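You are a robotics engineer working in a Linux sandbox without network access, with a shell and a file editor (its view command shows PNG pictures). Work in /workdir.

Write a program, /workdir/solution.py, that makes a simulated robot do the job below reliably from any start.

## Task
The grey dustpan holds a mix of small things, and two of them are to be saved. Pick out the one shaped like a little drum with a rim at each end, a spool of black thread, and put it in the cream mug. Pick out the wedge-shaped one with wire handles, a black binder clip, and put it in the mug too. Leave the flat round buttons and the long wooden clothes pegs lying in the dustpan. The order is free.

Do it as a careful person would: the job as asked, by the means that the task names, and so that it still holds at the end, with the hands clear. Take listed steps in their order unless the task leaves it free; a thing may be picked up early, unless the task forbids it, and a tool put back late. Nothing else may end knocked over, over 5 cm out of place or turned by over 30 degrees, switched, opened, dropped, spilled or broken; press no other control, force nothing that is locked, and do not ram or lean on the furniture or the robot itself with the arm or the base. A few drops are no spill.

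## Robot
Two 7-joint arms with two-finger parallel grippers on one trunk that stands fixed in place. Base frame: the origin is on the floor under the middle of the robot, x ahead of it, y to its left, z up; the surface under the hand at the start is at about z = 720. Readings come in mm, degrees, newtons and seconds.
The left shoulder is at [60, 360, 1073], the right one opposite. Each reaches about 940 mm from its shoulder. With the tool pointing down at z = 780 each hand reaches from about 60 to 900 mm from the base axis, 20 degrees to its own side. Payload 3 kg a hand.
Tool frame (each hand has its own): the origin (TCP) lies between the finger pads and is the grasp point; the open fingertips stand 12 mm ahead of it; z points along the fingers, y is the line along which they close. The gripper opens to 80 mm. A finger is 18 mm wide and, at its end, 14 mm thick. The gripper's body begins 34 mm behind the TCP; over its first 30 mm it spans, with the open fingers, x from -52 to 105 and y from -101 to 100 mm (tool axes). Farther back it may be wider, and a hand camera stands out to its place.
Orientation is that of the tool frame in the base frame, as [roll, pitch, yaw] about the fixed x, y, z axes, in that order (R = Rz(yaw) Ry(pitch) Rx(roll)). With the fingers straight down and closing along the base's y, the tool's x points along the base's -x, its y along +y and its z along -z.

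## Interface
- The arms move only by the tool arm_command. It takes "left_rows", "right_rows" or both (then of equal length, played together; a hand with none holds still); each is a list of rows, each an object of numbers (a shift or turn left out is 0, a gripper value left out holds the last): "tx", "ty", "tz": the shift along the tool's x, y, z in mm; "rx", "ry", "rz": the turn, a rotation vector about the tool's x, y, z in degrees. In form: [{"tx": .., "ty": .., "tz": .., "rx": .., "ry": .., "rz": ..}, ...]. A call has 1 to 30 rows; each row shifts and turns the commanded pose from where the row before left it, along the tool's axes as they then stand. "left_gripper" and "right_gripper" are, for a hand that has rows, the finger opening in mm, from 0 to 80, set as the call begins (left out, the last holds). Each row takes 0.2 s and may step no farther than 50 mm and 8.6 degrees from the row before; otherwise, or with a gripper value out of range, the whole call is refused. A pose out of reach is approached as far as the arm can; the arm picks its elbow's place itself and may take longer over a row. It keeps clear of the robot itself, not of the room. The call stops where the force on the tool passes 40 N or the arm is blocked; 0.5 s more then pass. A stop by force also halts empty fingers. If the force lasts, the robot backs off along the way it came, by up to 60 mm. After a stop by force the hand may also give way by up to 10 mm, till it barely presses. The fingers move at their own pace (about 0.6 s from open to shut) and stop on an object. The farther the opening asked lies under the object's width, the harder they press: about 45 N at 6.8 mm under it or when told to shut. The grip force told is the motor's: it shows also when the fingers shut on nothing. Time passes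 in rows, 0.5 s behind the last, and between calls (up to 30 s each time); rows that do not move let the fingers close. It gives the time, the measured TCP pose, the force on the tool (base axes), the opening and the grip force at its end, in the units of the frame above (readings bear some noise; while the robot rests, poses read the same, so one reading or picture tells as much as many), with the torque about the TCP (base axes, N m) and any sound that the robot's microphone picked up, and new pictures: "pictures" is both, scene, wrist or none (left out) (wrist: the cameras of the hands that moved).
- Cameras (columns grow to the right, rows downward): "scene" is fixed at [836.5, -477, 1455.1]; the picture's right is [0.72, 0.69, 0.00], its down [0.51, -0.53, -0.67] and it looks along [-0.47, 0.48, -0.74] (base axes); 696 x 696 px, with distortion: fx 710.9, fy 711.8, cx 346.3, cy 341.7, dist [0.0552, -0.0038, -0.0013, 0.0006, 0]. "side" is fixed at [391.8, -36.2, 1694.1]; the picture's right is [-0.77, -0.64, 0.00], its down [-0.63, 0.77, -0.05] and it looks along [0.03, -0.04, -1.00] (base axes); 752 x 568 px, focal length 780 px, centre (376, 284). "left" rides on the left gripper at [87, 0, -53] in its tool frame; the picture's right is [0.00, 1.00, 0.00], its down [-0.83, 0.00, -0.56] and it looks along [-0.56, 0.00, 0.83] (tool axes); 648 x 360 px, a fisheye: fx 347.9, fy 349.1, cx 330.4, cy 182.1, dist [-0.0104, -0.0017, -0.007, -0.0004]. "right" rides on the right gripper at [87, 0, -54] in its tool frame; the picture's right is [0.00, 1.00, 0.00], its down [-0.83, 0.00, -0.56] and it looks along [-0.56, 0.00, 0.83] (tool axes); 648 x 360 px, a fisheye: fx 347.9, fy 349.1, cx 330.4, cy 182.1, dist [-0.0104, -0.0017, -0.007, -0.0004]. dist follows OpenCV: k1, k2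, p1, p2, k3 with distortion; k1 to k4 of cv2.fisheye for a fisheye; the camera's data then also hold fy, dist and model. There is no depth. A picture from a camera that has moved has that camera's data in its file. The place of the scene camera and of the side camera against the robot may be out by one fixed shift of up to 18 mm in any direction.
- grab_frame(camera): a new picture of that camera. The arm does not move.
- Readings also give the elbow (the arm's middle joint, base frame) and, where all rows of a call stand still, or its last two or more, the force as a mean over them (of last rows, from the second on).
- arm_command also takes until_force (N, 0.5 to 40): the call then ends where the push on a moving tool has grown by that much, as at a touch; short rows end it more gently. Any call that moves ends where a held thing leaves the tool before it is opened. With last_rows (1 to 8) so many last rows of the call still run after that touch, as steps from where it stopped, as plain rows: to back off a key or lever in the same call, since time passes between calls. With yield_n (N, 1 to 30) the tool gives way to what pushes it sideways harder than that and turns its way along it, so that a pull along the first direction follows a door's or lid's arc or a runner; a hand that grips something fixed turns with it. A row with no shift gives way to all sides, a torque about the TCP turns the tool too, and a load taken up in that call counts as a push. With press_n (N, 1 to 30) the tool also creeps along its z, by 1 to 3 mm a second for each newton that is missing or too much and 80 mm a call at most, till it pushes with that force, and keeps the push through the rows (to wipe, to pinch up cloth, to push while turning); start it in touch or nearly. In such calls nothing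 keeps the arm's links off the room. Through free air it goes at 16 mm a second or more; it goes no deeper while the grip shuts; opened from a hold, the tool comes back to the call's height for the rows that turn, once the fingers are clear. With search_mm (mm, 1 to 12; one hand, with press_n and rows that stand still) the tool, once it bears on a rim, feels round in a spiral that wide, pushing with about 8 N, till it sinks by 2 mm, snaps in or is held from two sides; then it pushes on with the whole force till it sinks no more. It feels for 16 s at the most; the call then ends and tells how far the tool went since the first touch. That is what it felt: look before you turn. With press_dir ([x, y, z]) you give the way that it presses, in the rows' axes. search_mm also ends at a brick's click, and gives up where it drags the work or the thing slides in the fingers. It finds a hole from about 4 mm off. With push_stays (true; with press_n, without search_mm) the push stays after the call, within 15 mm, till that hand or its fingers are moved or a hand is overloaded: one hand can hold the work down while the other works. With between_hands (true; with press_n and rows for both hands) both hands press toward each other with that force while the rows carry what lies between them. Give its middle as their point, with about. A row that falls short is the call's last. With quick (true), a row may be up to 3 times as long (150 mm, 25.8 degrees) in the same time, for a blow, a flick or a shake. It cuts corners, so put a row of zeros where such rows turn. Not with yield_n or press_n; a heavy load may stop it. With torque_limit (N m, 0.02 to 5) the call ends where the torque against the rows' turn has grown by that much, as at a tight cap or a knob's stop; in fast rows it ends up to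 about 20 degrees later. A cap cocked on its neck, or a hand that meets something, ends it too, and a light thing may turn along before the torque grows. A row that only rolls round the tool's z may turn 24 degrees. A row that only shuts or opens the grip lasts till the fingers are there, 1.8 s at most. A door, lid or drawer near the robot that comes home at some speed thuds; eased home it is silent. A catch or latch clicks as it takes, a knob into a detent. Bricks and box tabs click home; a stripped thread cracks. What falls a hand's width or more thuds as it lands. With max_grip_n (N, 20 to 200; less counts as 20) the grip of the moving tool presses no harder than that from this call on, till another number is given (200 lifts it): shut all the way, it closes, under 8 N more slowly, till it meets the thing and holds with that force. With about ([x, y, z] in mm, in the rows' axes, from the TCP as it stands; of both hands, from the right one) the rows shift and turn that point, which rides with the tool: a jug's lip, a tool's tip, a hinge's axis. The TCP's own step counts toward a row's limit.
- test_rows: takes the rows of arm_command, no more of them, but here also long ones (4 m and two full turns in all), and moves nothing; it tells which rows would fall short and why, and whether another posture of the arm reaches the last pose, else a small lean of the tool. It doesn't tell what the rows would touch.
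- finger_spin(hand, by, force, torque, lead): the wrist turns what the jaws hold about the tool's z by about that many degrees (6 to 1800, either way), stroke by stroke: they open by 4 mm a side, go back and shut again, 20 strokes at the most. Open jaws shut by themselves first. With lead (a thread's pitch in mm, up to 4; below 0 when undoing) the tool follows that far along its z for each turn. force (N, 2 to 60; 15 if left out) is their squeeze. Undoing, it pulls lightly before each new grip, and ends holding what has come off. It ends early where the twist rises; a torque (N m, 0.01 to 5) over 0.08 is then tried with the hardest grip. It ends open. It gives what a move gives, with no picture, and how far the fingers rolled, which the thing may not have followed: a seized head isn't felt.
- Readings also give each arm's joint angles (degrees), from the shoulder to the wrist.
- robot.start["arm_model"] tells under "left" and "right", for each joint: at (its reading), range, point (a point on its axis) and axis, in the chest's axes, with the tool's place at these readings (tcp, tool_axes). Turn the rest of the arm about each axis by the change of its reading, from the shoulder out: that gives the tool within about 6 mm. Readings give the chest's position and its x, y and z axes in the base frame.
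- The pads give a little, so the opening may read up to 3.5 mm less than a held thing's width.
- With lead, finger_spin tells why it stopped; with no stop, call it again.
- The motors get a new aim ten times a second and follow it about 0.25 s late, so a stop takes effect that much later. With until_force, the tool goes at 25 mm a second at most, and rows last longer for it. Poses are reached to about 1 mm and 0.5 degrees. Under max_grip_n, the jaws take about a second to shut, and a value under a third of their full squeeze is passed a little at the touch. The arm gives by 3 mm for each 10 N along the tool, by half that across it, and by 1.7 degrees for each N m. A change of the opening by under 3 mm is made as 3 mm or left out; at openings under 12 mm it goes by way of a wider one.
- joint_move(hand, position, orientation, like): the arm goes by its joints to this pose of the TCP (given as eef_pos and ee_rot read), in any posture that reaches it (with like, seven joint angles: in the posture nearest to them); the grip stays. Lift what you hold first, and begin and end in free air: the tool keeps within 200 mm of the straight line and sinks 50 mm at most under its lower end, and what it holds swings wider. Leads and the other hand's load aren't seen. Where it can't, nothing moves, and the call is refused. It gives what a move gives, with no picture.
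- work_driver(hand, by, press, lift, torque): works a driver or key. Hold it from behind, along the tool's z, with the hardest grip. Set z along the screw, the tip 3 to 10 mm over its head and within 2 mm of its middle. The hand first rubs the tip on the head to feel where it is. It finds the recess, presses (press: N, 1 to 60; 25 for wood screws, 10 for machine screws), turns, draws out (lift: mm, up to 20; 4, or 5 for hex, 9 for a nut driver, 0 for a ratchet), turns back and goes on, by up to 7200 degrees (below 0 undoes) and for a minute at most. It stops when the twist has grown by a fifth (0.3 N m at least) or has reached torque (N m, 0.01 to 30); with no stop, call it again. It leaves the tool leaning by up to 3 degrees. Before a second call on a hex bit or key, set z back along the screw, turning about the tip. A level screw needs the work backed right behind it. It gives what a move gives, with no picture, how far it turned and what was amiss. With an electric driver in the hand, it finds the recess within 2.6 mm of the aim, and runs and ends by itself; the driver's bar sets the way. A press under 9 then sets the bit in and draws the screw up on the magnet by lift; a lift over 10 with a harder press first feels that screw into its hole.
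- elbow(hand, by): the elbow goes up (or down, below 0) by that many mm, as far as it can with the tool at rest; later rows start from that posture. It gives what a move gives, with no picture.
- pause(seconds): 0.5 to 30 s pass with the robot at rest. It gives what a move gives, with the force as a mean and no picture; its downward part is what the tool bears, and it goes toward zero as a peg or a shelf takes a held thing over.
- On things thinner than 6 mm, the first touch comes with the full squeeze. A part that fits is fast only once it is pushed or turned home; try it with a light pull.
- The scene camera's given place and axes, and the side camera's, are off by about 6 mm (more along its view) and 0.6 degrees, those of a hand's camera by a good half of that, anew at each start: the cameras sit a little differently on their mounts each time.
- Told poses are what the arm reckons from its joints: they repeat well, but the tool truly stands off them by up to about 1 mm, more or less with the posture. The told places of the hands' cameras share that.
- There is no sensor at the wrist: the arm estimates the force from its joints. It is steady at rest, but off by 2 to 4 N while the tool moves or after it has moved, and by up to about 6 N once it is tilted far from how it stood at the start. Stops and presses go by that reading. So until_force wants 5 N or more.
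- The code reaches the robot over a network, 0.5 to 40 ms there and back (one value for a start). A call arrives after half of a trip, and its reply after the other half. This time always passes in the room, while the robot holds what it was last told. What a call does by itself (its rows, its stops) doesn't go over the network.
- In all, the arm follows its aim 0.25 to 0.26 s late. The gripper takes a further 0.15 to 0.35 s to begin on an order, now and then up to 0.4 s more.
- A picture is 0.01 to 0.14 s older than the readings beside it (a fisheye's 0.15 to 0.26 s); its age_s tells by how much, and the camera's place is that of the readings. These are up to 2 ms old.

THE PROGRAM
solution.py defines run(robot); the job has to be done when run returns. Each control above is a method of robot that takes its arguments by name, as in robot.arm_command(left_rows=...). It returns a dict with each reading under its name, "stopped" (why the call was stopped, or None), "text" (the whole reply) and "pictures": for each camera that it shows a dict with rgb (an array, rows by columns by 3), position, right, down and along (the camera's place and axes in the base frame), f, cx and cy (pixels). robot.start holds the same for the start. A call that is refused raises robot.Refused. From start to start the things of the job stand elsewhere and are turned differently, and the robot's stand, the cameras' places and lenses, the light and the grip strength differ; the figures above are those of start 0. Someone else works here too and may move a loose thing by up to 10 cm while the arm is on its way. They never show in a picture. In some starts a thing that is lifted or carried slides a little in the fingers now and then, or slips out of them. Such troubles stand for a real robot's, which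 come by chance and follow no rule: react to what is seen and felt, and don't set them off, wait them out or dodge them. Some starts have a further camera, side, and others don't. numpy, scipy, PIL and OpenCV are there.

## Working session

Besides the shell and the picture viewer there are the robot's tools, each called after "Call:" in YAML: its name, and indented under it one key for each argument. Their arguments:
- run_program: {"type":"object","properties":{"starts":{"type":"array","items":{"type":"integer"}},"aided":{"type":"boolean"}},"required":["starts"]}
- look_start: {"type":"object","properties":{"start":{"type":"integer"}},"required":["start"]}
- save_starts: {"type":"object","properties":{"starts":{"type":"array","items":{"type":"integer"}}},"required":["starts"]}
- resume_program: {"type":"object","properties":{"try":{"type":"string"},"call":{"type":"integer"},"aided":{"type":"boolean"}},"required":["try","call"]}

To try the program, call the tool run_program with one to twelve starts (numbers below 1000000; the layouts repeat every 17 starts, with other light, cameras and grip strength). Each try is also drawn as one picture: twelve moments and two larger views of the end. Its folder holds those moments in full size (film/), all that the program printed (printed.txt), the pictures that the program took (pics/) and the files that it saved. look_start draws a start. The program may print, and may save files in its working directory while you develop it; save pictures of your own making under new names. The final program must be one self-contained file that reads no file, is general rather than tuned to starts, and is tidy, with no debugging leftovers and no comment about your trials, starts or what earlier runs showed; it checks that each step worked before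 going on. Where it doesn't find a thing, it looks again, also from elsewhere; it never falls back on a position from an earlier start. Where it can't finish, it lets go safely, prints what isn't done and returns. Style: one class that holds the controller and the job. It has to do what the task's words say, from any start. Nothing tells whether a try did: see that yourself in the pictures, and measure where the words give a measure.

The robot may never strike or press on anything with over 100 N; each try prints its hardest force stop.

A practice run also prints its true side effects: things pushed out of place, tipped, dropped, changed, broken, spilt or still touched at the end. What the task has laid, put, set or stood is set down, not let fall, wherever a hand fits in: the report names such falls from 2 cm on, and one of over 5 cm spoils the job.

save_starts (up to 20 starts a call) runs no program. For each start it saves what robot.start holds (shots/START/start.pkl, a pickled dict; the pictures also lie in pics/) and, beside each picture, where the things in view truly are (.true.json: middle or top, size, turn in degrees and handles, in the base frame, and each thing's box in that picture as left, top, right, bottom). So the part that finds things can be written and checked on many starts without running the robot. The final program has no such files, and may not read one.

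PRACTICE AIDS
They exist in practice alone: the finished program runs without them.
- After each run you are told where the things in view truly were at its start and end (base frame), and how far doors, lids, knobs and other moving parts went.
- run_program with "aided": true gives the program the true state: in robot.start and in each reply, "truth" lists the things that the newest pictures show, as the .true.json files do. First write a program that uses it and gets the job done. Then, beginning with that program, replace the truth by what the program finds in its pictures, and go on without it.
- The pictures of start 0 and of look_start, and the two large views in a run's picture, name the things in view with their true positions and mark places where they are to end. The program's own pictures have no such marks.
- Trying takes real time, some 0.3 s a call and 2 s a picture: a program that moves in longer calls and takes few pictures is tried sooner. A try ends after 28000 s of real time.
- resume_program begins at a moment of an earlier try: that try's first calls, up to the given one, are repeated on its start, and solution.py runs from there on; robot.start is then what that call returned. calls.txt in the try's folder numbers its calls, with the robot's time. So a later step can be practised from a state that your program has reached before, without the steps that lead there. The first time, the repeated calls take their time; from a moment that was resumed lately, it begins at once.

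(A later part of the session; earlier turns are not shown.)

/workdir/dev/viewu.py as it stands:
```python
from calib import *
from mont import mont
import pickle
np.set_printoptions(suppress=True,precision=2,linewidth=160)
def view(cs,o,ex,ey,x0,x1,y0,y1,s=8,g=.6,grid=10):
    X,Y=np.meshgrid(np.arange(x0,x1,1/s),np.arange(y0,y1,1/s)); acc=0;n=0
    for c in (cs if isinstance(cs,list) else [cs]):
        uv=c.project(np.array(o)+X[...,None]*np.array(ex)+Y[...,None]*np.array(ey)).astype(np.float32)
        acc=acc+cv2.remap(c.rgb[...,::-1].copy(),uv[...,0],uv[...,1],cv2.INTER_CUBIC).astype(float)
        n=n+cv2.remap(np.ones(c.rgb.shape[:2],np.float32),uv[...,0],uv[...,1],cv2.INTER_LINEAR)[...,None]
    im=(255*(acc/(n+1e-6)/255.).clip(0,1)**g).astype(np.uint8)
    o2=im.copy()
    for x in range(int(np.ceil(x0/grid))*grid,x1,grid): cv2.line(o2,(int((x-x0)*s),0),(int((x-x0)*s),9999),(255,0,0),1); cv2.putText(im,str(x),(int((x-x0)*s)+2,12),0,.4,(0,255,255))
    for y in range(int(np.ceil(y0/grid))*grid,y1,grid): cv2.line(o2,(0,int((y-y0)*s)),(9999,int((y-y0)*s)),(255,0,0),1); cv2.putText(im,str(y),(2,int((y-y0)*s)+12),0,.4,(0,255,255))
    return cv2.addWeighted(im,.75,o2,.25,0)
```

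View /workdir/dev/m.png

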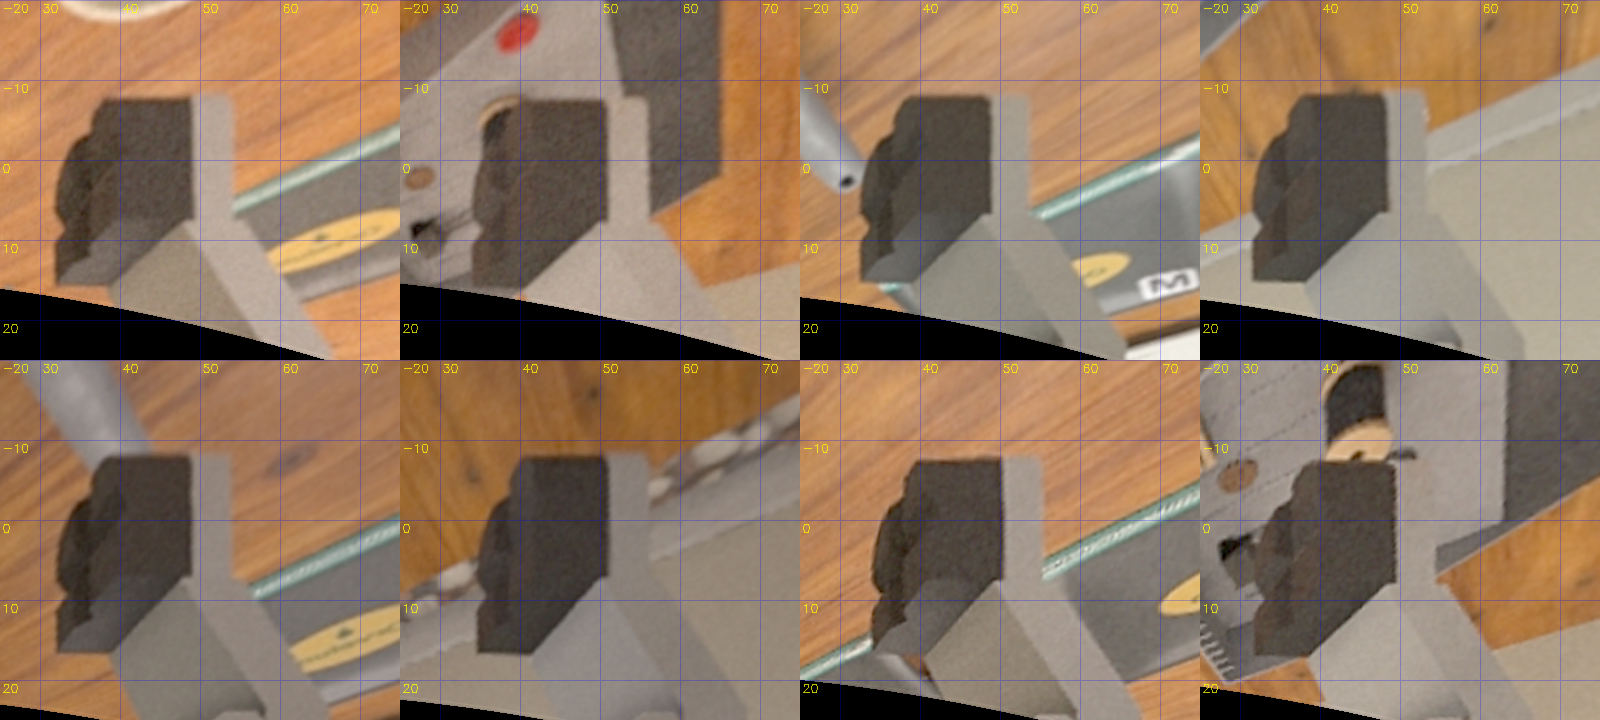

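```bash
cd /workdir && ls -la . src dev runs && cat src/a_head.py src/b_shapes.py
```

```text
.:
total 40
drwxr-xr-x  8 agent agent 4096 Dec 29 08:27 .
drwxr-xr-x 22 root  root  4096 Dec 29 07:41 ..
drwxr-xr-x  2 agent agent 4096 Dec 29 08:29 dev
drwxr-xr-x  2 agent agent 4096 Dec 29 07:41 pics
drwxr-xr-x 14 agent agent 4096 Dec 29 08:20 runs
drwxr-xr-x 19 agent agent 4096 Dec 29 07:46 shots
-rw-r--r--  1 agent agent 5069 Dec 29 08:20 solution.py
drwxr-xr-x  2 agent agent 4096 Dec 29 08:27 src
drwxr-xr-x  3 agent agent 4096 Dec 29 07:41 start0

dev:
total 13548
drwxr-xr-x 2 agent agent    4096 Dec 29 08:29 .
drwxr-xr-x 8 agent agent    4096 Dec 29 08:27 ..
-rw-r--r-- 1 agent agent    2939 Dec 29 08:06 base.py
-rw-r--r-- 1 agent agent    2672 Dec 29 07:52 calib.py
-rw-r--r-- 1 agent agent    1959 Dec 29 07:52 cam.py
-rw-r--r-- 1 agent agent     306 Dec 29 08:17 data.py
-rw-r--r-- 1 agent agent    1384 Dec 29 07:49 e1.py
-rw-r--r-- 1 agent agent    1480 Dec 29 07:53 e2.py
-rw-r--r-- 1 agent agent    1675 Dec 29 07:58 e3.py
-rw-r--r-- 1 agent agent    4634 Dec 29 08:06 e4.py
-rw-r--r-- 1 agent agent    2130 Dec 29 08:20 e5.py
-rw-r--r-- 1 agent agent 1303764 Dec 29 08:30 m.png
-rw-r--r-- 1 agent agent 3609895 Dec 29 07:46 m_scene0.png
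-rw-r--r-- 1 agent agent 3156188 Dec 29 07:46 m_scene1.png
-rw-r--r-- 1 agent agent 2979374 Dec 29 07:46 m_side0.png
-rw-r--r-- 1 agent agent 2739390 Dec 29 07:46 m_side1.png
-rw-r--r-- 1 agent agent     786 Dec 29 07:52 mont.py
-rw-r--r-- 1 agent agent     598 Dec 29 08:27 t1.py
-rw-r--r-- 1 agent agent     935 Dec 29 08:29 t2.py
-rw-r--r-- 1 agent agent     824 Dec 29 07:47 truth.py
-rw-r--r-- 1 agent agent    1091 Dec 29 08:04 viewu.py
-rw-r--r-- 1 agent agent    1928 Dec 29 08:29 vis.py

runs:
total 56
drwxr-xr-x 14 agent agent 4096 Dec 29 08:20 .
drwxr-xr-x  8 agent agent 4096 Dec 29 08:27 ..
drwxr-xr-x  4 agent agent 4096 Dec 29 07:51 002_start0
drwxr-xr-x  4 agent agent 4096 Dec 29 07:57 003_start0
drwxr-xr-x  4 agent agent 4096 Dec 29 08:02 004_start2
drwxr-xr-x  4 agent agent 4096 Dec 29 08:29 005_start1
drwxr-xr-x  4 agent agent 4096 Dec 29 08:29 005_start3
drwxr-xr-x  4 agent agent 4096 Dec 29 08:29 005_start4
drwxr-xr-x  4 agent agent 4096 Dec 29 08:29 005_start5
drwxr-xr-x  4 agent agent 4096 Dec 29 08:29 005_start6
drwxr-xr-x  4 agent agent 4096 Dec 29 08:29 005_start7
drwxr-xr-x  4 agent agent 4096 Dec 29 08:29 005_start8
drwxr-xr-x  4 agent agent 4096 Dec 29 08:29 005_start9
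drwxr-xr-x  4 agent agent 4096 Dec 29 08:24 006_start4

src:
total 32
drwxr-xr-x 2 agent agent  4096 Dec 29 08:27 .
drwxr-xr-x 8 agent agent  4096 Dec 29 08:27 ..
-rw-r--r-- 1 agent agent   736 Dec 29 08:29 a_head.py
-rw-r--r-- 1 agent agent  4813 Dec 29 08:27 b_shapes.py
-rw-r--r-- 1 agent agent 10177 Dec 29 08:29 c_vision.py
"""Take the spool of thread and the binder clip out of the dustpan and put them in the mug.

Things are found by drawing their shapes as a hand camera would see them and matching the
drawings against the pictures. Grasps are chosen against a height map of what stands around.
Lengths are in mm, angles in degrees, forces in N, places in the base frame.
"""
from itertools import product
from types import SimpleNamespace

import cv2
import numpy as np
from scipy.optimize import least_squares
from scipy.spatial.transform import Rotation

SPOOL, CLIP, MUG, PAN = "spool", "binder clip", "mug", "dustpan"
BLACK, PALE, GREY = range(3)

TABLE_Z = 720.0
MUG_HEIGHT, MUG_OUTER, MUG_INNER, MUG_FLOOR = 95.0, 39.5, 36.0, 7.0
PAN_FLOOR = 3.5


# ---------------------------------------------------------------- geometry

def turn(x=0.0, y=0.0, z=0.0):
    """Rotation about the fixed x, y and z axes, in that order."""
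    return Rotation.from_euler("xyz", [x, y, z], degrees=True).as_matrix()


def tool_down(yaw, pitch=0.0, roll=0.0):
    """Tool axes with the fingers down and the camera looking toward yaw."""
    return turn(roll, -pitch, yaw) @ np.diag([-1.0, 1.0, -1.0])


def box(xs, ys, zs):
    return np.array(list(product(xs, ys, zs)), float)


def ring(radius, *heights):
    angles = np.linspace(0, 2 * np.pi, 24, endpoint=False)
    return np.array([[radius * np.cos(a), radius * np.sin(a), z] for z in heights for a in angles])


def grid(centre, half, step):
    """Square grid of (x, y) around a centre; columns run along x and rows along y."""
    ticks = step * np.arange(-round(half / step), round(half / step) + 1)
    return np.stack(np.meshgrid(centre[0] + ticks, centre[1] + ticks), -1)


def at_height(xy, z):
    xy = np.asarray(xy, float)[..., :2]
    return np.concatenate([xy, np.broadcast_to(z, xy.shape[:-1])[..., None]], -1)


# ---------------------------------------------------------------- shapes of the things
# A part is (corners of a convex piece, paint, shade). A shape is a thing in one way of resting.

def spool_parts():
    parts = [(ring(12, -17.5, 17.5), BLACK, 30)]
    for end in (-1, 1):
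        parts += [(ring(14, 17.5 * end, 21.5 * end), PALE, 220), (ring(3.2, 21.6 * end), BLACK, 30)]
    return parts


def clip_parts():
    """The origin is in the middle of the body; the wire handles point along -x."""
    parts = [(box([9], [-16, 16], [-7.6, 7.6]), BLACK, 45)]
    wire = [(-10, 12), (-15, 5.5), (-37, 6.3), (-41.5, 3.5), (-42.5, 0)]
    for side in (-1, 1):
        slope = np.vstack([box([9], [-16, 16], [7 * side]), box([-11.5], [-16, 16], [side])])
        end = np.vstack([box([9], [16 * side], [-7, 7]), box([-11.5], [16 * side], [-1, 1])])
        parts += [(box([-6.5, 9], [-16, 16], [7.6 * side]), BLACK, 50),
                  (slope, BLACK, 35), (end, BLACK, 10)]
        parts += [(np.array([[x, y * side, 0] for x, y in pair]), None, 165)
                  for pair in zip(wire, wire[1:])]
    return parts


def mug_parts():
    return [(ring(MUG_OUTER, 0, MUG_HEIGHT), PALE, 230), (ring(MUG_INNER, MUG_HEIGHT), PALE, 170),
            (np.vstack([box([39, 62], [-6, 6], [25, 83]), box([77], [-6, 6], [45, 68])]), PALE, 230)]


def pan_parts():
    """The origin is under the middle of the tray; the handle points along +x."""
    parts = [(box([-62, 106], [-120, 120], [PAN_FLOOR]), GREY, 200),
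             (box([-108, -62], [-120, 120], [1.5]), GREY, 30),
             (box([107], [-122, 122], [0, 48]), GREY, 70),
             (np.vstack([box([108], [-11, 11], [44]), box([234], [-11, 11], [56])]), GREY, 200)]
    for y in (-121, 121):
        parts.append((np.array([[-98, y, 2], [55, y, 48], [108, y, 48], [108, y, 0]], float), GREY, 70))
    return parts


def make_shape(name, parts, axes, yaws, level, pixel, grips=()):
    """Set the parts down on z = 0, turned by axes.

    yaws are the turns worth trying, level is the height of the telling edges and pixel the
    grain of a search. A grip is (x and y of the grasp point, height of the fingertips, yaw of the
    hand or None for any, width, cost).
    """
    parts = [(corners @ axes.T, paint, shade) for corners, paint, shade in parts]
    foot = [0, 0, min(corners[:, 2].min() for corners, _, _ in parts)]
    parts = [(corners - foot, paint, shade) for corners, paint, shade in parts]
    points = np.vstack([corners for corners, _, _ in parts])
    return SimpleNamespace(name=name, parts=parts, points=points, yaws=yaws, level=level,
                           pixel=pixel, grips=grips, height=points[:, 2].max())


SHAPES = {
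    SPOOL: [make_shape(SPOOL, spool_parts(), turn(), [0], 36, 1.3),
            make_shape(SPOOL, spool_parts(), turn(y=90), range(0, 180, 15), 14, 1.3)],
    CLIP: [make_shape(CLIP, clip_parts(), turn(y=-7), range(0, 360, 12), 12, 1.3),
           make_shape(CLIP, clip_parts(), turn(y=90), range(0, 180, 15), 14, 1.3),
           make_shape(CLIP, clip_parts(), turn(x=90), range(0, 360, 15), 20, 1.3)],
    MUG: [make_shape(MUG, mug_parts(), turn(), range(0, 360, 20), MUG_HEIGHT, 2.0)],
    PAN: [make_shape(PAN, pan_parts(), turn(), range(0, 360, 6), 10, 4.0)],
}


def finger_points(gap):
    """Points on the outline of both fingers, in the tool frame."""
    levels = [(12, 15, 9), (3, 15, 9), (-6, 15, 9), (-14, 21, 10), (-22, 27.5, 10.5), (-33, 27.5, 10.5)]
    return np.array([[wide * a, side * (gap / 2 + thick * b), z]
                     for z, thick, wide in levels
                     for side, a, b in product((-1, 1), (-1, -0.5, 0, 0.5, 1), (0, 0.33, 0.67, 1))])
```

```bash
cd /workdir && cat src/c_vision.py
```

```text
# ---------------------------------------------------------------- pictures

def make_view(picture, tcp, axes, gap):
    """A hand camera's picture as brightness and warmth of colour, with the fingers masked."""
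    rgb = cv2.GaussianBlur(picture["rgb"].astype(np.float32), (0, 0), 0.6) + 4
    warmth = cv2.GaussianBlur(np.log(rgb[..., 0] / rgb[..., 2]), (0, 0), 0.8)
    if (warmth > 0.9).mean() > 0.1:
        warmth -= np.clip(0.6 * (np.median(warmth[warmth > 0.9]) - 1.3), -0.12, 0.12)
    view = SimpleNamespace(
        eye=np.array(picture["position"], float),
        axes=np.array([picture["right"], picture["down"], picture["along"]], float).T,
        focal=np.array([picture["f"], picture["fy"]]), centre=np.array([picture["cx"], picture["cy"]]),
        dist=np.array(picture["dist"], float))
    clear = np.ones(warmth.shape, np.float32)
    points = finger_points(gap)
    for side in (-1, 1):
        finger = project(view, tcp + points[points[:, 1] * side >= 0] @ axes.T)
        cv2.fillConvexPoly(clear, cv2.convexHull(finger.astype(np.int32)), 0)
    view.layers = np.dstack([np.log(rgb.mean(2)), warmth, cv2.erode(clear, np.ones((31, 31)))])
    return view


def corrected(view, error):
    """The view with its camera shifted and turned on its mount by error."""
    axes = view.axes @ Rotation.from_rotvec(error[3:6], degrees=True).as_matrix()
    return SimpleNamespace(**{**vars(view), "eye": view.eye + view.axes @ error[:3], "axes": axes})


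def lens_gain(view, angle):
    return np.polyval([*view.dist[3::-1], 1.0], angle * angle)


def project(view, points):
    local = (points - view.eye) @ view.axes
    radius = np.hypot(local[..., 0], local[..., 1]) + 1e-9
    angle = np.minimum(np.arctan2(radius, local[..., 2]), 1.4)
    return local[..., :2] * (angle * lens_gain(view, angle) / radius)[..., None] * view.focal + view.centre


def unproject(view, pixels, z):
    """Where the rays through the pixels meet the level z."""
    offset = (pixels - view.centre) / view.focal
    angle = radius = np.linalg.norm(offset, axis=-1) + 1e-9
    for _ in range(5):
        angle = radius / lens_gain(view, angle)
    rays = np.column_stack([offset * (np.sin(angle) / radius)[:, None], np.cos(angle)]) @ view.axes.T
    return view.eye[:2] + rays[:, :2] * ((z - view.eye[2]) / rays[:, 2:])


def sample(view, points):
    """Brightness, warmth and visibility of the picture where a grid of points shows."""
    pixels = project(view, points).astype(np.float32)
    layers = cv2.remap(view.layers, pixels, None, cv2.INTER_LINEAR, borderMode=cv2.BORDER_REPLICATE)
    inside = ((pixels > 1) & (pixels < np.array(view.layers.shape[1::-1]) - 2)).all(-1)
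    rays = view.eye - points
    steep = rays[..., 2] > 0.45 * np.linalg.norm(rays, axis=-1)
    return layers[..., 0], layers[..., 1], inside & steep & (layers[..., 2] > 0.5)


def ramp(value, low, high):
    return np.clip((value - low) / (high - low), 0, 1)


def edge_field(images, blur, soft):
    """Edge direction as a doubled angle; the length nears 1 for steps well over soft."""
    xx = yy = xy = 0
    for image in images:
        image = cv2.GaussianBlur(image, (0, 0), blur)
        dx, dy = (cv2.Sobel(image, cv2.CV_32F, *d, scale=0.3 * (blur + 0.6)) for d in ((1, 0), (0, 1)))
        xx, yy, xy = xx + dx * dx, yy + dy * dy, xy + dx * dy
    return np.dstack([xx - yy, 2 * xy]) / (xx + yy + soft * soft)[..., None]


def features(view, cells, z, pixel, span):
    """Edges and the three paints, as seen on a level grid; and where the view shows the grid."""
    bright, warmth, seen = sample(view, at_height(cells, z))
    middle = at_height(cells[len(cells) // 2, len(cells) // 2], z)
    grain = np.linalg.norm(middle - view.eye) / view.focal[0] / pixel
    edges = edge_field([bright, 0.35 * warmth], max(0.7, 0.6 * grain), 0.1)
    ground = cv2.medianBlur((40 * bright).astype(np.uint8), min(span | 1, 151)) / np.float32(40)
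    black = ramp(ground - bright, 0.05, 0.45) * ramp(warmth, 0.9, 0.6)
    pale = ramp(warmth, 0.2, 0.35) * ramp(warmth, 1.1, 0.85) * (1 - black)
    return np.dstack([edges, black, pale, ramp(warmth, 0.7, 0.4)]) * seen[..., None], seen


def drawing(shape, foot, yaw, eye, z, pixel, half):
    """The shape standing at foot as it shows from eye on the level z, as weights on the features."""
    canvas = np.zeros((2 * half + 1, 2 * half + 1, 4), np.uint8)
    canvas[..., 3] = 128
    axes = turn(z=yaw)
    parts = [(foot + corners @ axes.T - eye, paint, shade) for corners, paint, shade in shape.parts]
    for rays, paint, shade in sorted(parts, key=lambda part: -np.linalg.norm(part[0].mean(0))):
        outline = (eye[:2] + rays[:, :2] * (z - eye[2]) / rays[:, 2:] - foot[:2]) / pixel + half
        colour = [255 * (paint == k) for k in (BLACK, PALE, GREY)] + [shade]
        cv2.fillConvexPoly(canvas, cv2.convexHull(np.rint(16 * outline).astype(np.int32)), colour,
                           cv2.LINE_AA, 4)
    canvas = canvas.astype(np.float32) / 255
    edges = edge_field([canvas[..., 3]], 0.7, 0.2)
    paints = canvas[..., :3]
    body = (paints.sum(2) > 0.1).astype(np.uint8)
    around = (cv2.dilate(body, np.ones((2 * (half // 6) + 1,) * 2)) - body)[..., None]
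    areas = paints.sum((0, 1))
    used = areas > 0.05 * areas.sum()
    colours = (paints / (areas + 1e-6) - around / around.sum()) * used / used.sum()
    return np.dstack([0.7 * edges / np.hypot(*edges.T).sum(), 0.3 * colours]).astype(np.float32)


def peak_offset(before, top, after):
    curve = before + after - 2 * top
    return float(np.clip((before - after) / (2 * curve), -1, 1)) if curve < 0 else 0.0


def peak(scores):
    """The top of a score map and its offset from the map's middle, in cells along x and y."""
    _, top, _, (u, v) = cv2.minMaxLoc(scores[1:-1, 1:-1])
    fine = [peak_offset(*scores[v + 1, u:u + 3]), peak_offset(*scores[v:v + 3, u + 1])]
    return top, np.array([u, v]) + 1 + fine - len(scores) // 2


def match(views, shape, foot, reach, yaws, pixel):
    """The best place and yaw of a shape within reach of foot, by all the views together."""
    z, steps = foot[2] + shape.level, int(np.ceil(reach / pixel)) + 1
    points = foot + np.vstack([shape.points @ turn(z=yaw).T for yaw in range(0, 360, 45)])
    scores, weight = np.zeros((len(yaws), 2 * steps + 1, 2 * steps + 1), np.float32), 0
    for view in views:
        if not sample(view, at_height(grid(foot, reach, reach / 2), z))[2].any():
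            continue
        rays = points - view.eye
        outline = view.eye[:2] + rays[:, :2] * (z - view.eye[2]) / rays[:, 2:] - foot[:2]
        half = int(1.15 * min(np.abs(outline).max(), 260) / pixel) + 3
        image, seen = features(view, grid(foot, (half + steps) * pixel, pixel), z, pixel, half * 3 // 2)
        weight += cv2.blur(seen.astype(np.float32), (half, half))[half:-half, half:-half]
        for score, yaw in zip(scores, yaws):
            weights = drawing(shape, foot, yaw, view.eye, z, pixel, half)
            score += cv2.matchTemplate(image.astype(np.float32), weights, cv2.TM_CCORR)
    scores /= np.maximum(weight, min(len(views), 1.5))
    tops = scores[:, 1:-1, 1:-1].max((1, 2))
    best = int(tops.argmax())
    top, offset = peak(scores[best])
    yaw = yaws[best]
    if 0 < best < len(yaws) - 1:
        yaw += (yaws[1] - yaws[0]) * peak_offset(*tops[best - 1:best + 2])
    return SimpleNamespace(shape=shape, foot=foot + [*(offset * pixel), 0], yaw=yaw, score=top)


def refine(views, thing, z):
    """Fit a thing that stands on the level z more finely, around where it was found."""
    shape = thing.shape
    spacing = shape.yaws[1] - shape.yaws[0] if len(shape.yaws) > 1 else 0
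    for reach, part in ((4, 0.5), (1.5, 0.25)):
        yaws = thing.yaw + spacing * part * np.arange(-2, 3) if spacing else shape.yaws
        thing = match(views, shape, at_height(thing.foot, z), reach * shape.pixel, yaws, 0.45 * shape.pixel)
    return thing


def wood_matches(views, centre, z, reach):
    """Patches of the table's grain that show in two views, as (view, view, pixels, pixels)."""
    cells, size = grid(centre, 280, 1.0), 16
    sheets, matches = [], []
    for view in views:
        bright, warmth, seen = sample(view, at_height(cells, z))
        grain = cv2.GaussianBlur(bright, (0, 0), 1.0) - cv2.GaussianBlur(bright, (0, 0), 6)
        wood = (seen & (cv2.blur(warmth, (5, 5)) > 0.8)).astype(np.uint8)
        sheets.append((grain, cv2.erode(wood, np.ones((41, 41)))))
    wide = size + reach
    for i, j in ((i, j) for i in range(len(views)) for j in range(i)):
        pairs = []
        for v, u in product(range(wide, len(cells) - wide, size), repeat=2):
            if sheets[i][1][v, u] and sheets[j][1][v, u]:
                top, offset = peak(cv2.matchTemplate(
                    sheets[j][0][v - wide:v + wide + 1, u - wide:u + wide + 1],
                    sheets[i][0][v - size:v + size + 1, u - size:u + size + 1], cv2.TM_CCOEFF_NORMED))
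                if top > 0.7:
                    pairs.append([cells[v, u], cells[v, u] + offset])
        if pairs:
            pairs = at_height(pairs, z)
            matches.append((i, j, project(views[i], pairs[:, 0]), project(views[j], pairs[:, 1])))
    return matches


def calibrate(views, centre):
    """The camera's error on its mount and the table's height that make the views agree."""
    prior = estimate = np.r_[np.zeros(6), TABLE_Z]

    def gaps(x):
        fixed = [corrected(view, x) for view in views]
        return np.vstack([unproject(fixed[i], a, x[6]) - unproject(fixed[j], b, x[6])
                          for i, j, a, b in matches]).ravel()

    def misfit(x):
        gap = gaps(x)
        robust = np.sign(gap) * np.sqrt(np.log1p((gap / 0.7) ** 2) * 60 / len(gap))
        return np.r_[robust, (x - prior) / [3, 3, 3, 0.25, 0.25, 0.25, 0.5]]

    for reach in (16, 4):
        matches = wood_matches([corrected(view, estimate) for view in views], centre, estimate[6], reach)
        if sum(len(pixels) for _, _, pixels, _ in matches) < 40:
            return None
        estimate = least_squares(misfit, estimate).x
    return estimate if np.median(np.abs(gaps(estimate))) < 0.7 else None
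```

```bash
cd /workdir && cat dev/base.py dev/e4.py dev/data.py dev/vis.py dev/t2.py
```

```text
import numpy as np, cv2, pickle
from scipy.spatial.transform import Rotation as Rot
DOWN=np.diag([-1.,1.,-1.])
def rv(v): return Rot.from_rotvec(np.asarray(v,float),degrees=True).as_matrix()
def down(yaw=0,pitch=0,roll=0):
    # pitch>0: fingers lean toward the hand's forward (+x at yaw 0)
    return rv([0,0,yaw])@rv([0,-pitch,0])@rv([roll,0,0])@DOWN
class B:
    def __init__(s,robot):
        s.r=robot; s.last=robot.start; s.log=[]; s.known={t['name']:t for t in robot.start.get('truth',[])}; s.txt=open('log.txt','w')
    def pose(s,h):
        return np.array(s.last[h+'_eef_pos'],float),Rot.from_euler('xyz',s.last[h+'_ee_rot'],degrees=True).as_matrix()
    def rows(s,h,p,R,step=40,turn=8):
        p0,R0=s.pose(h); p=np.asarray(p,float)
        w=Rot.from_matrix(R0.T@R).as_rotvec(degrees=True)
        n=int(max(1,np.ceil(np.linalg.norm(p-p0)/step),np.ceil(np.linalg.norm(w)/turn)))
        out=[]
        for k in range(n):
            t=(R0@rv(w*k/n)).T@(p-p0)/n
            out.append(dict(zip(('tx','ty','tz','rx','ry','rz'),map(float,[*t,*(w/n)]))))
        return out
    def go(s,h,p,R=None,step=40,turn=8,grip=None,still=3,**kw):
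        if R is None: R=s.pose(h)[1]
        rows=s.rows(h,p,R,step,turn)+[{}]*still
        for i in range(0,len(rows),30):
            a={h+'_rows':rows[i:i+30]}
            if grip is not None: a[h+'_gripper']=grip
            s.last=s.r.arm_command(**a,**kw)
            if s.last['stopped']: break
        q,Q=s.pose(h)
        s.say(h,'go',np.round(p,1),'->',q,'err %.1f mm %.1f deg'%(np.linalg.norm(q-p),np.degrees(Rot.from_matrix(Q.T@R).magnitude())),'F',s.last[h+'_contact_force'],'gap',s.last[h+'_finger_gap'],s.last[h+'_grip_force'],s.last['stopped'])
        return s.last
    def grip(s,h,w,n=4,**kw):
        s.last=s.r.arm_command(**{h+'_rows':[{}]*n,h+'_gripper':w},**kw)
        s.say(h,'grip',w,'->',s.last[h+'_finger_gap'],s.last[h+'_grip_force'],s.last[h+'_contact_force'],s.last['stopped'])
        return s.last
    def snap(s,c,tag=''):
        r=s.r.grab_frame(camera=c)
        p=dict(r['pictures'][c]); p['rgb']=cv2.imencode('.png',p['rgb'])[1]
        s.seen={t['name']:t for t in r.get('truth',[])}; s.known.update(s.seen)
        s.log.append((tag,c,p,{k:v for k,v in s.last.items() if k not in('pictures','text')},r.get('truth')))
        return r
    def save(s): pickle.dump(s.log,open('log.pkl','wb'))
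    def true(s,name):
        t=s.r.start['truth']
        t=t['things'] if isinstance(t,dict) else t
        return [x for x in t if x['name']==name][0]
    def aim(s,h,target,d,yaw,pitch,**kw):
        R=down(yaw,pitch); a=R@np.array([-.5638,0,.826]); c=np.array(target)-d*a
        return s.go(h,c-R@np.array([87,0,-53.]),R,**kw)
    def now(s,name):
        t=s.r.grab_frame(camera='side')['truth']
        t=[x for x in t if x['name']==name]
        return t[0] if t else None
    def say(s,*a): print('%.1f'%s.last['time'],*a,file=s.txt,flush=True)
SH={'left':np.array([60,360.]),'right':np.array([60,-360.])}
PARK={'left':[450,450,1050],'right':[450,-450,1050]}
def mugc(t):
    a=np.radians(t['yaw']); return np.array(t['centre'][:2])-19*np.array([np.cos(a),np.sin(a)])
class Lost(Exception): pass
class J(B):
    cal=()
    def head(s,h,p): d=np.array(p[:2])-SH[h]; return np.degrees(np.arctan2(d[1],d[0]))
    def dist(s,h,p): return np.linalg.norm(np.array(p[:2])-SH[h])
    def use(s,h):
        o='left' if h=='right' else 'right'
        if np.linalg.norm(s.pose(o)[0]-PARK[o])>10: s.go(o,PARK[o],down(),still=0)
        if h not in s.cal:
            s.cal+=(h,); k=1 if h=='left' else -1
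            for (x,y),d,yaw,pitch in (((560,130),420,0,-32),((620,130),370,50,-5),((620,130),370,-50,-5)):
                s.aim(h,[x,k*y,720],d,yaw,pitch); s.snap(h,'survey')
    def place(s,n):
        t=s.known[n]; c=np.array(t['centre'])
        if n=='mug': c[:2]=mugc(t)
        return c
    def pick(s,h,n):
        for k in range(3):
            c=s.place(n); a=s.head(h,c); q=s.pose(h)[0]
            if q[2]<860: s.go(h,[q[0],q[1],860],still=0)
            for da in (-45,45):
                s.go(h,[c[0],c[1],860],down(a+da),grip=60); s.snap(h,'look '+n)
            t=s.known[n]; c=s.place(n)
            if t['tilt']>10: print('tilted',t); raise Lost
            yaw=a if n=='thread spool' else (t['yaw']-90-a+90)%180-90+a
            z=c[2]+21.5-4 if n=='thread spool' else c[2]-8.5+17.5
            p=c[:2]+(0 if n=='thread spool' else 15.5*np.array([np.cos(np.radians(t['yaw']-90)),np.sin(np.radians(t['yaw']-90))]))
            s.go(h,[*p,z+45],down(yaw),grip=46); s.snap(h,'hover '+n)
            if np.linalg.norm(s.place(n)-c)>2 or n not in s.seen:
                s.go(h,[*p,960],still=3); s.snap(h,'again'); print('moved at hover',n,c,s.place(n),s.known[n]['yaw']); continue
            s.go(h,[*p,z],down(yaw),step=5,until_force=6); s.snap(h,'down '+n)
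            s.grip(h,0,8,max_grip_n=30)
            if s.last[h+'_finger_gap']<10:
                s.grip(h,46); s.go(h,[*p,960]); s.snap(h,'again'); print('missed',n,c,s.place(n)); continue
            s.rel=yaw
            s.carry(h,n,[*p,790],down(yaw),step=15); return yaw
        raise Lost
    def carry(s,h,n,*a,**k):
        r=s.go(h,*a,**k)
        if r['stopped'] or r[h+'_finger_gap']<10:
            s.snap(h,'slip'); print('SLIP',n,r['stopped'],r[h+'_eef_pos'],r[h+'_finger_gap']); s.grip(h,60,15); q=s.pose(h)[0]
            s.go(h,[q[0],q[1],1000]); s.snap(h,'after slip'); s.snap('side','after slip'); print(s.known[n]); raise Lost
    def held(s,h,n,tag):
        s.snap(h,tag+' '+n); p,R=s.pose(h)
        if n in s.seen: s.say('  in hand',np.round(R.T@(np.array(s.seen[n]['centre'])-p),1),s.seen[n]['tilt'],s.seen[n]['yaw'])
    def put(s,h,n,yaw):
        s.held(h,n,'lifted'); q=s.pose(h)[0]; s.carry(h,n,[q[0],q[1],885],step=20,still=0)
        for k in range(3):
            m=s.place('mug'); a=s.head(h,m); R=down(a); off=R[:,0]*(-8 if n=='binder clip' else 0)
            s.carry(h,n,np.r_[m[:2],885]+off,R,step=30); s.held(h,n,'over mug')
            if np.linalg.norm(s.place('mug')-m)>2: print('mug moved',m,s.place('mug')); continue
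            s.carry(h,n,np.r_[m[:2],862 if n=='thread spool' else 845]+off,R,step=10); s.held(h,n,'near mug')
            if np.linalg.norm(s.place('mug')-m)>2: print('mug moved late',m,s.place('mug')); continue
            break
        s.go(h,np.r_[m[:2],814 if n=='thread spool' else 830]+off,R,step=4,until_force=6); s.held(h,n,'in mouth')
        s.grip(h,s.last[h+'_finger_gap']+5,6)
        s.go(h,np.r_[m[:2],900],R,step=20,still=0)
        s.aim(h,[m[0],m[1],815],170,a,-20) if s.dist(h,m)>690 else s.aim(h,[m[0],m[1],815],170,a,-33)
        s.snap(h,'inside')
    def job(s):
        s.use('right'); s.use('left')
        for n in ('binder clip','thread spool'):
            try:
                c,m=s.place(n),s.place('mug')
                h=min(SH,key=lambda h:max(s.dist(h,c),s.dist(h,m)))
                if max(s.dist(h,c),s.dist(h,m))>765:
                    s.use('left'); yaw=s.pick('left',n); q=s.pose('left')[0]
                    s.carry('left',n,[q[0],q[1],810],still=0); s.carry('left',n,[450,-20,810] if m[1]>-160 else [560,-90,810],down(yaw),step=30)
                    q=s.pose('left')[0]; s.go('left',[q[0],q[1],745],step=15,still=0); s.go('left',[q[0],q[1],730],step=3,until_force=6); s.grip('left',46)
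                    s.go('left',[q[0],q[1],900]); s.snap('left','relay'); h='right'
                s.use(h); s.put(h,n,s.pick(h,n))
            except Lost: pass
        s.save()
def run(robot): J(robot).job()
from viewu import *
import os
def run(name):
    L=pickle.load(open(f'/workdir/runs/{name}/log.pkl','rb')); out=[]
    for tag,c,p,st,tr in L:
        p=dict(p); p['rgb']=cv2.imdecode(p['rgb'],1)
        out.append(dict(tag=tag,cam=c,p=p,st=st,truth={t['name']:t for t in tr or []},all=tr))
    return out
import sys,time,os,pickle
sys.path.insert(0,'/workdir/dev')
from data import run,mont
for f in ('a_head','b_shapes','c_vision'): exec(open(f'/workdir/src/{f}.py').read())
np.set_printoptions(suppress=True,precision=2,linewidth=170)
NM={'thread spool':SPOOL,'binder clip':CLIP,'mug':MUG,'dustpan':PAN}
def mk(e):
    h=e['cam']; st=e['st']
    return make_view(e['p'],np.array(st[h+'_eef_pos']),turn(*st[h+'_ee_rot']),st[h+'_finger_gap'])
def prep(name):
    L=[e for e in run(name) if e['cam'] in('left','right')]
    fn=f'/workdir/runs/{name}/cal.pkl'
    if os.path.exists(fn): cal=pickle.load(open(fn,'rb'))
    else:
        cal={h:calibrate([mk(e) for e in L if e['cam']==h and e['tag']=='survey'],[620,130 if h=='left' else -130]) for h in {e['cam'] for e in L}}
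        pickle.dump(cal,open(fn,'wb')); print(name,cal)
    known={}
    for e in L:
        e['v']=corrected(mk(e),cal[e['cam']]); known=known|e['truth']; e['known']=known
    return L,cal
def tfoot(t):
    c=np.array(t['centre'],float); a=np.radians(t['yaw']); u=np.array([np.cos(a),np.sin(a),0]); c[2]=t['foot_top_z'][0]
    if t['name']=='mug': return c-19*u,t['yaw']
    if t['name']=='dustpan': return c+63*u,t['yaw']-180
    if t['name']=='binder clip' and t['tilt']<15: return c+16*np.array([u[1],-u[0],0]),t['yaw']-90
    return c,0
def overlay(e,things,half=None,scale=2):
    im=cv2.resize(e['p']['rgb'][...,::-1],None,fx=scale,fy=scale,interpolation=cv2.INTER_CUBIC); im=(255*(im/255.)**.7).astype(np.uint8)
    for t in things:
        for c,_,_ in t.shape.parts:
            uv=(project(e['v'],t.foot+c@turn(z=t.yaw).T)+.5)*scale-.5
            cv2.polylines(im,[cv2.convexHull((uv*16).astype(np.int32))],True,(0,255,0),1,cv2.LINE_AA,4)
    if half:
        u,v=project(e['v'],things[0].foot+[0,0,things[0].shape.level])*scale
        im=cv2.warpAffine(im,np.array([[1,0,half-round(u)],[0,1,half-round(v)]],float),(2*half,2*half))
    return im
from vis import *
for s in (1,3,4,5,6,7,8,9):
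    L,cal=prep(f'005_start{s}'); o=[]
    for i,e in enumerate(L):
        if e['tag'].startswith('hover'):
            n=e['tag'][6:]
            if n not in e['truth']: continue
            f,y=tfoot(e['truth'][n]); f[2]=720 if f[2]<721 else 723.5; sh=SHAPES[NM[n]][0]
            V=[k['v'] for k in L[i-2:i] if k['known'][n]==e['truth'][n]]
            t=SimpleNamespace(shape=sh,foot=f+[1,1,0],yaw=y+3)
            for VV in (V,[e['v']]):
                if VV: g=refine(VV,t,f[2]); o.append('%s%s %.2f %s %.0f'%(n[0],e['cam'][0],g.score,np.round(g.foot-f,1)[:2],(g.yaw-y+180)%360-180))
        if e['tag'][:8] in('over mug','near mug') and 'mug' in e['truth']:
            f,y=tfoot(e['truth']['mug']); g=refine([e['v']],SimpleNamespace(shape=SHAPES[MUG][0],foot=f+[1,1,0],yaw=y),720); o.append('M%s %.2f %s'%(e['cam'][0],g.score,np.round(g.foot-f,1)[:2]))
    print(s,' | '.join(o))
```

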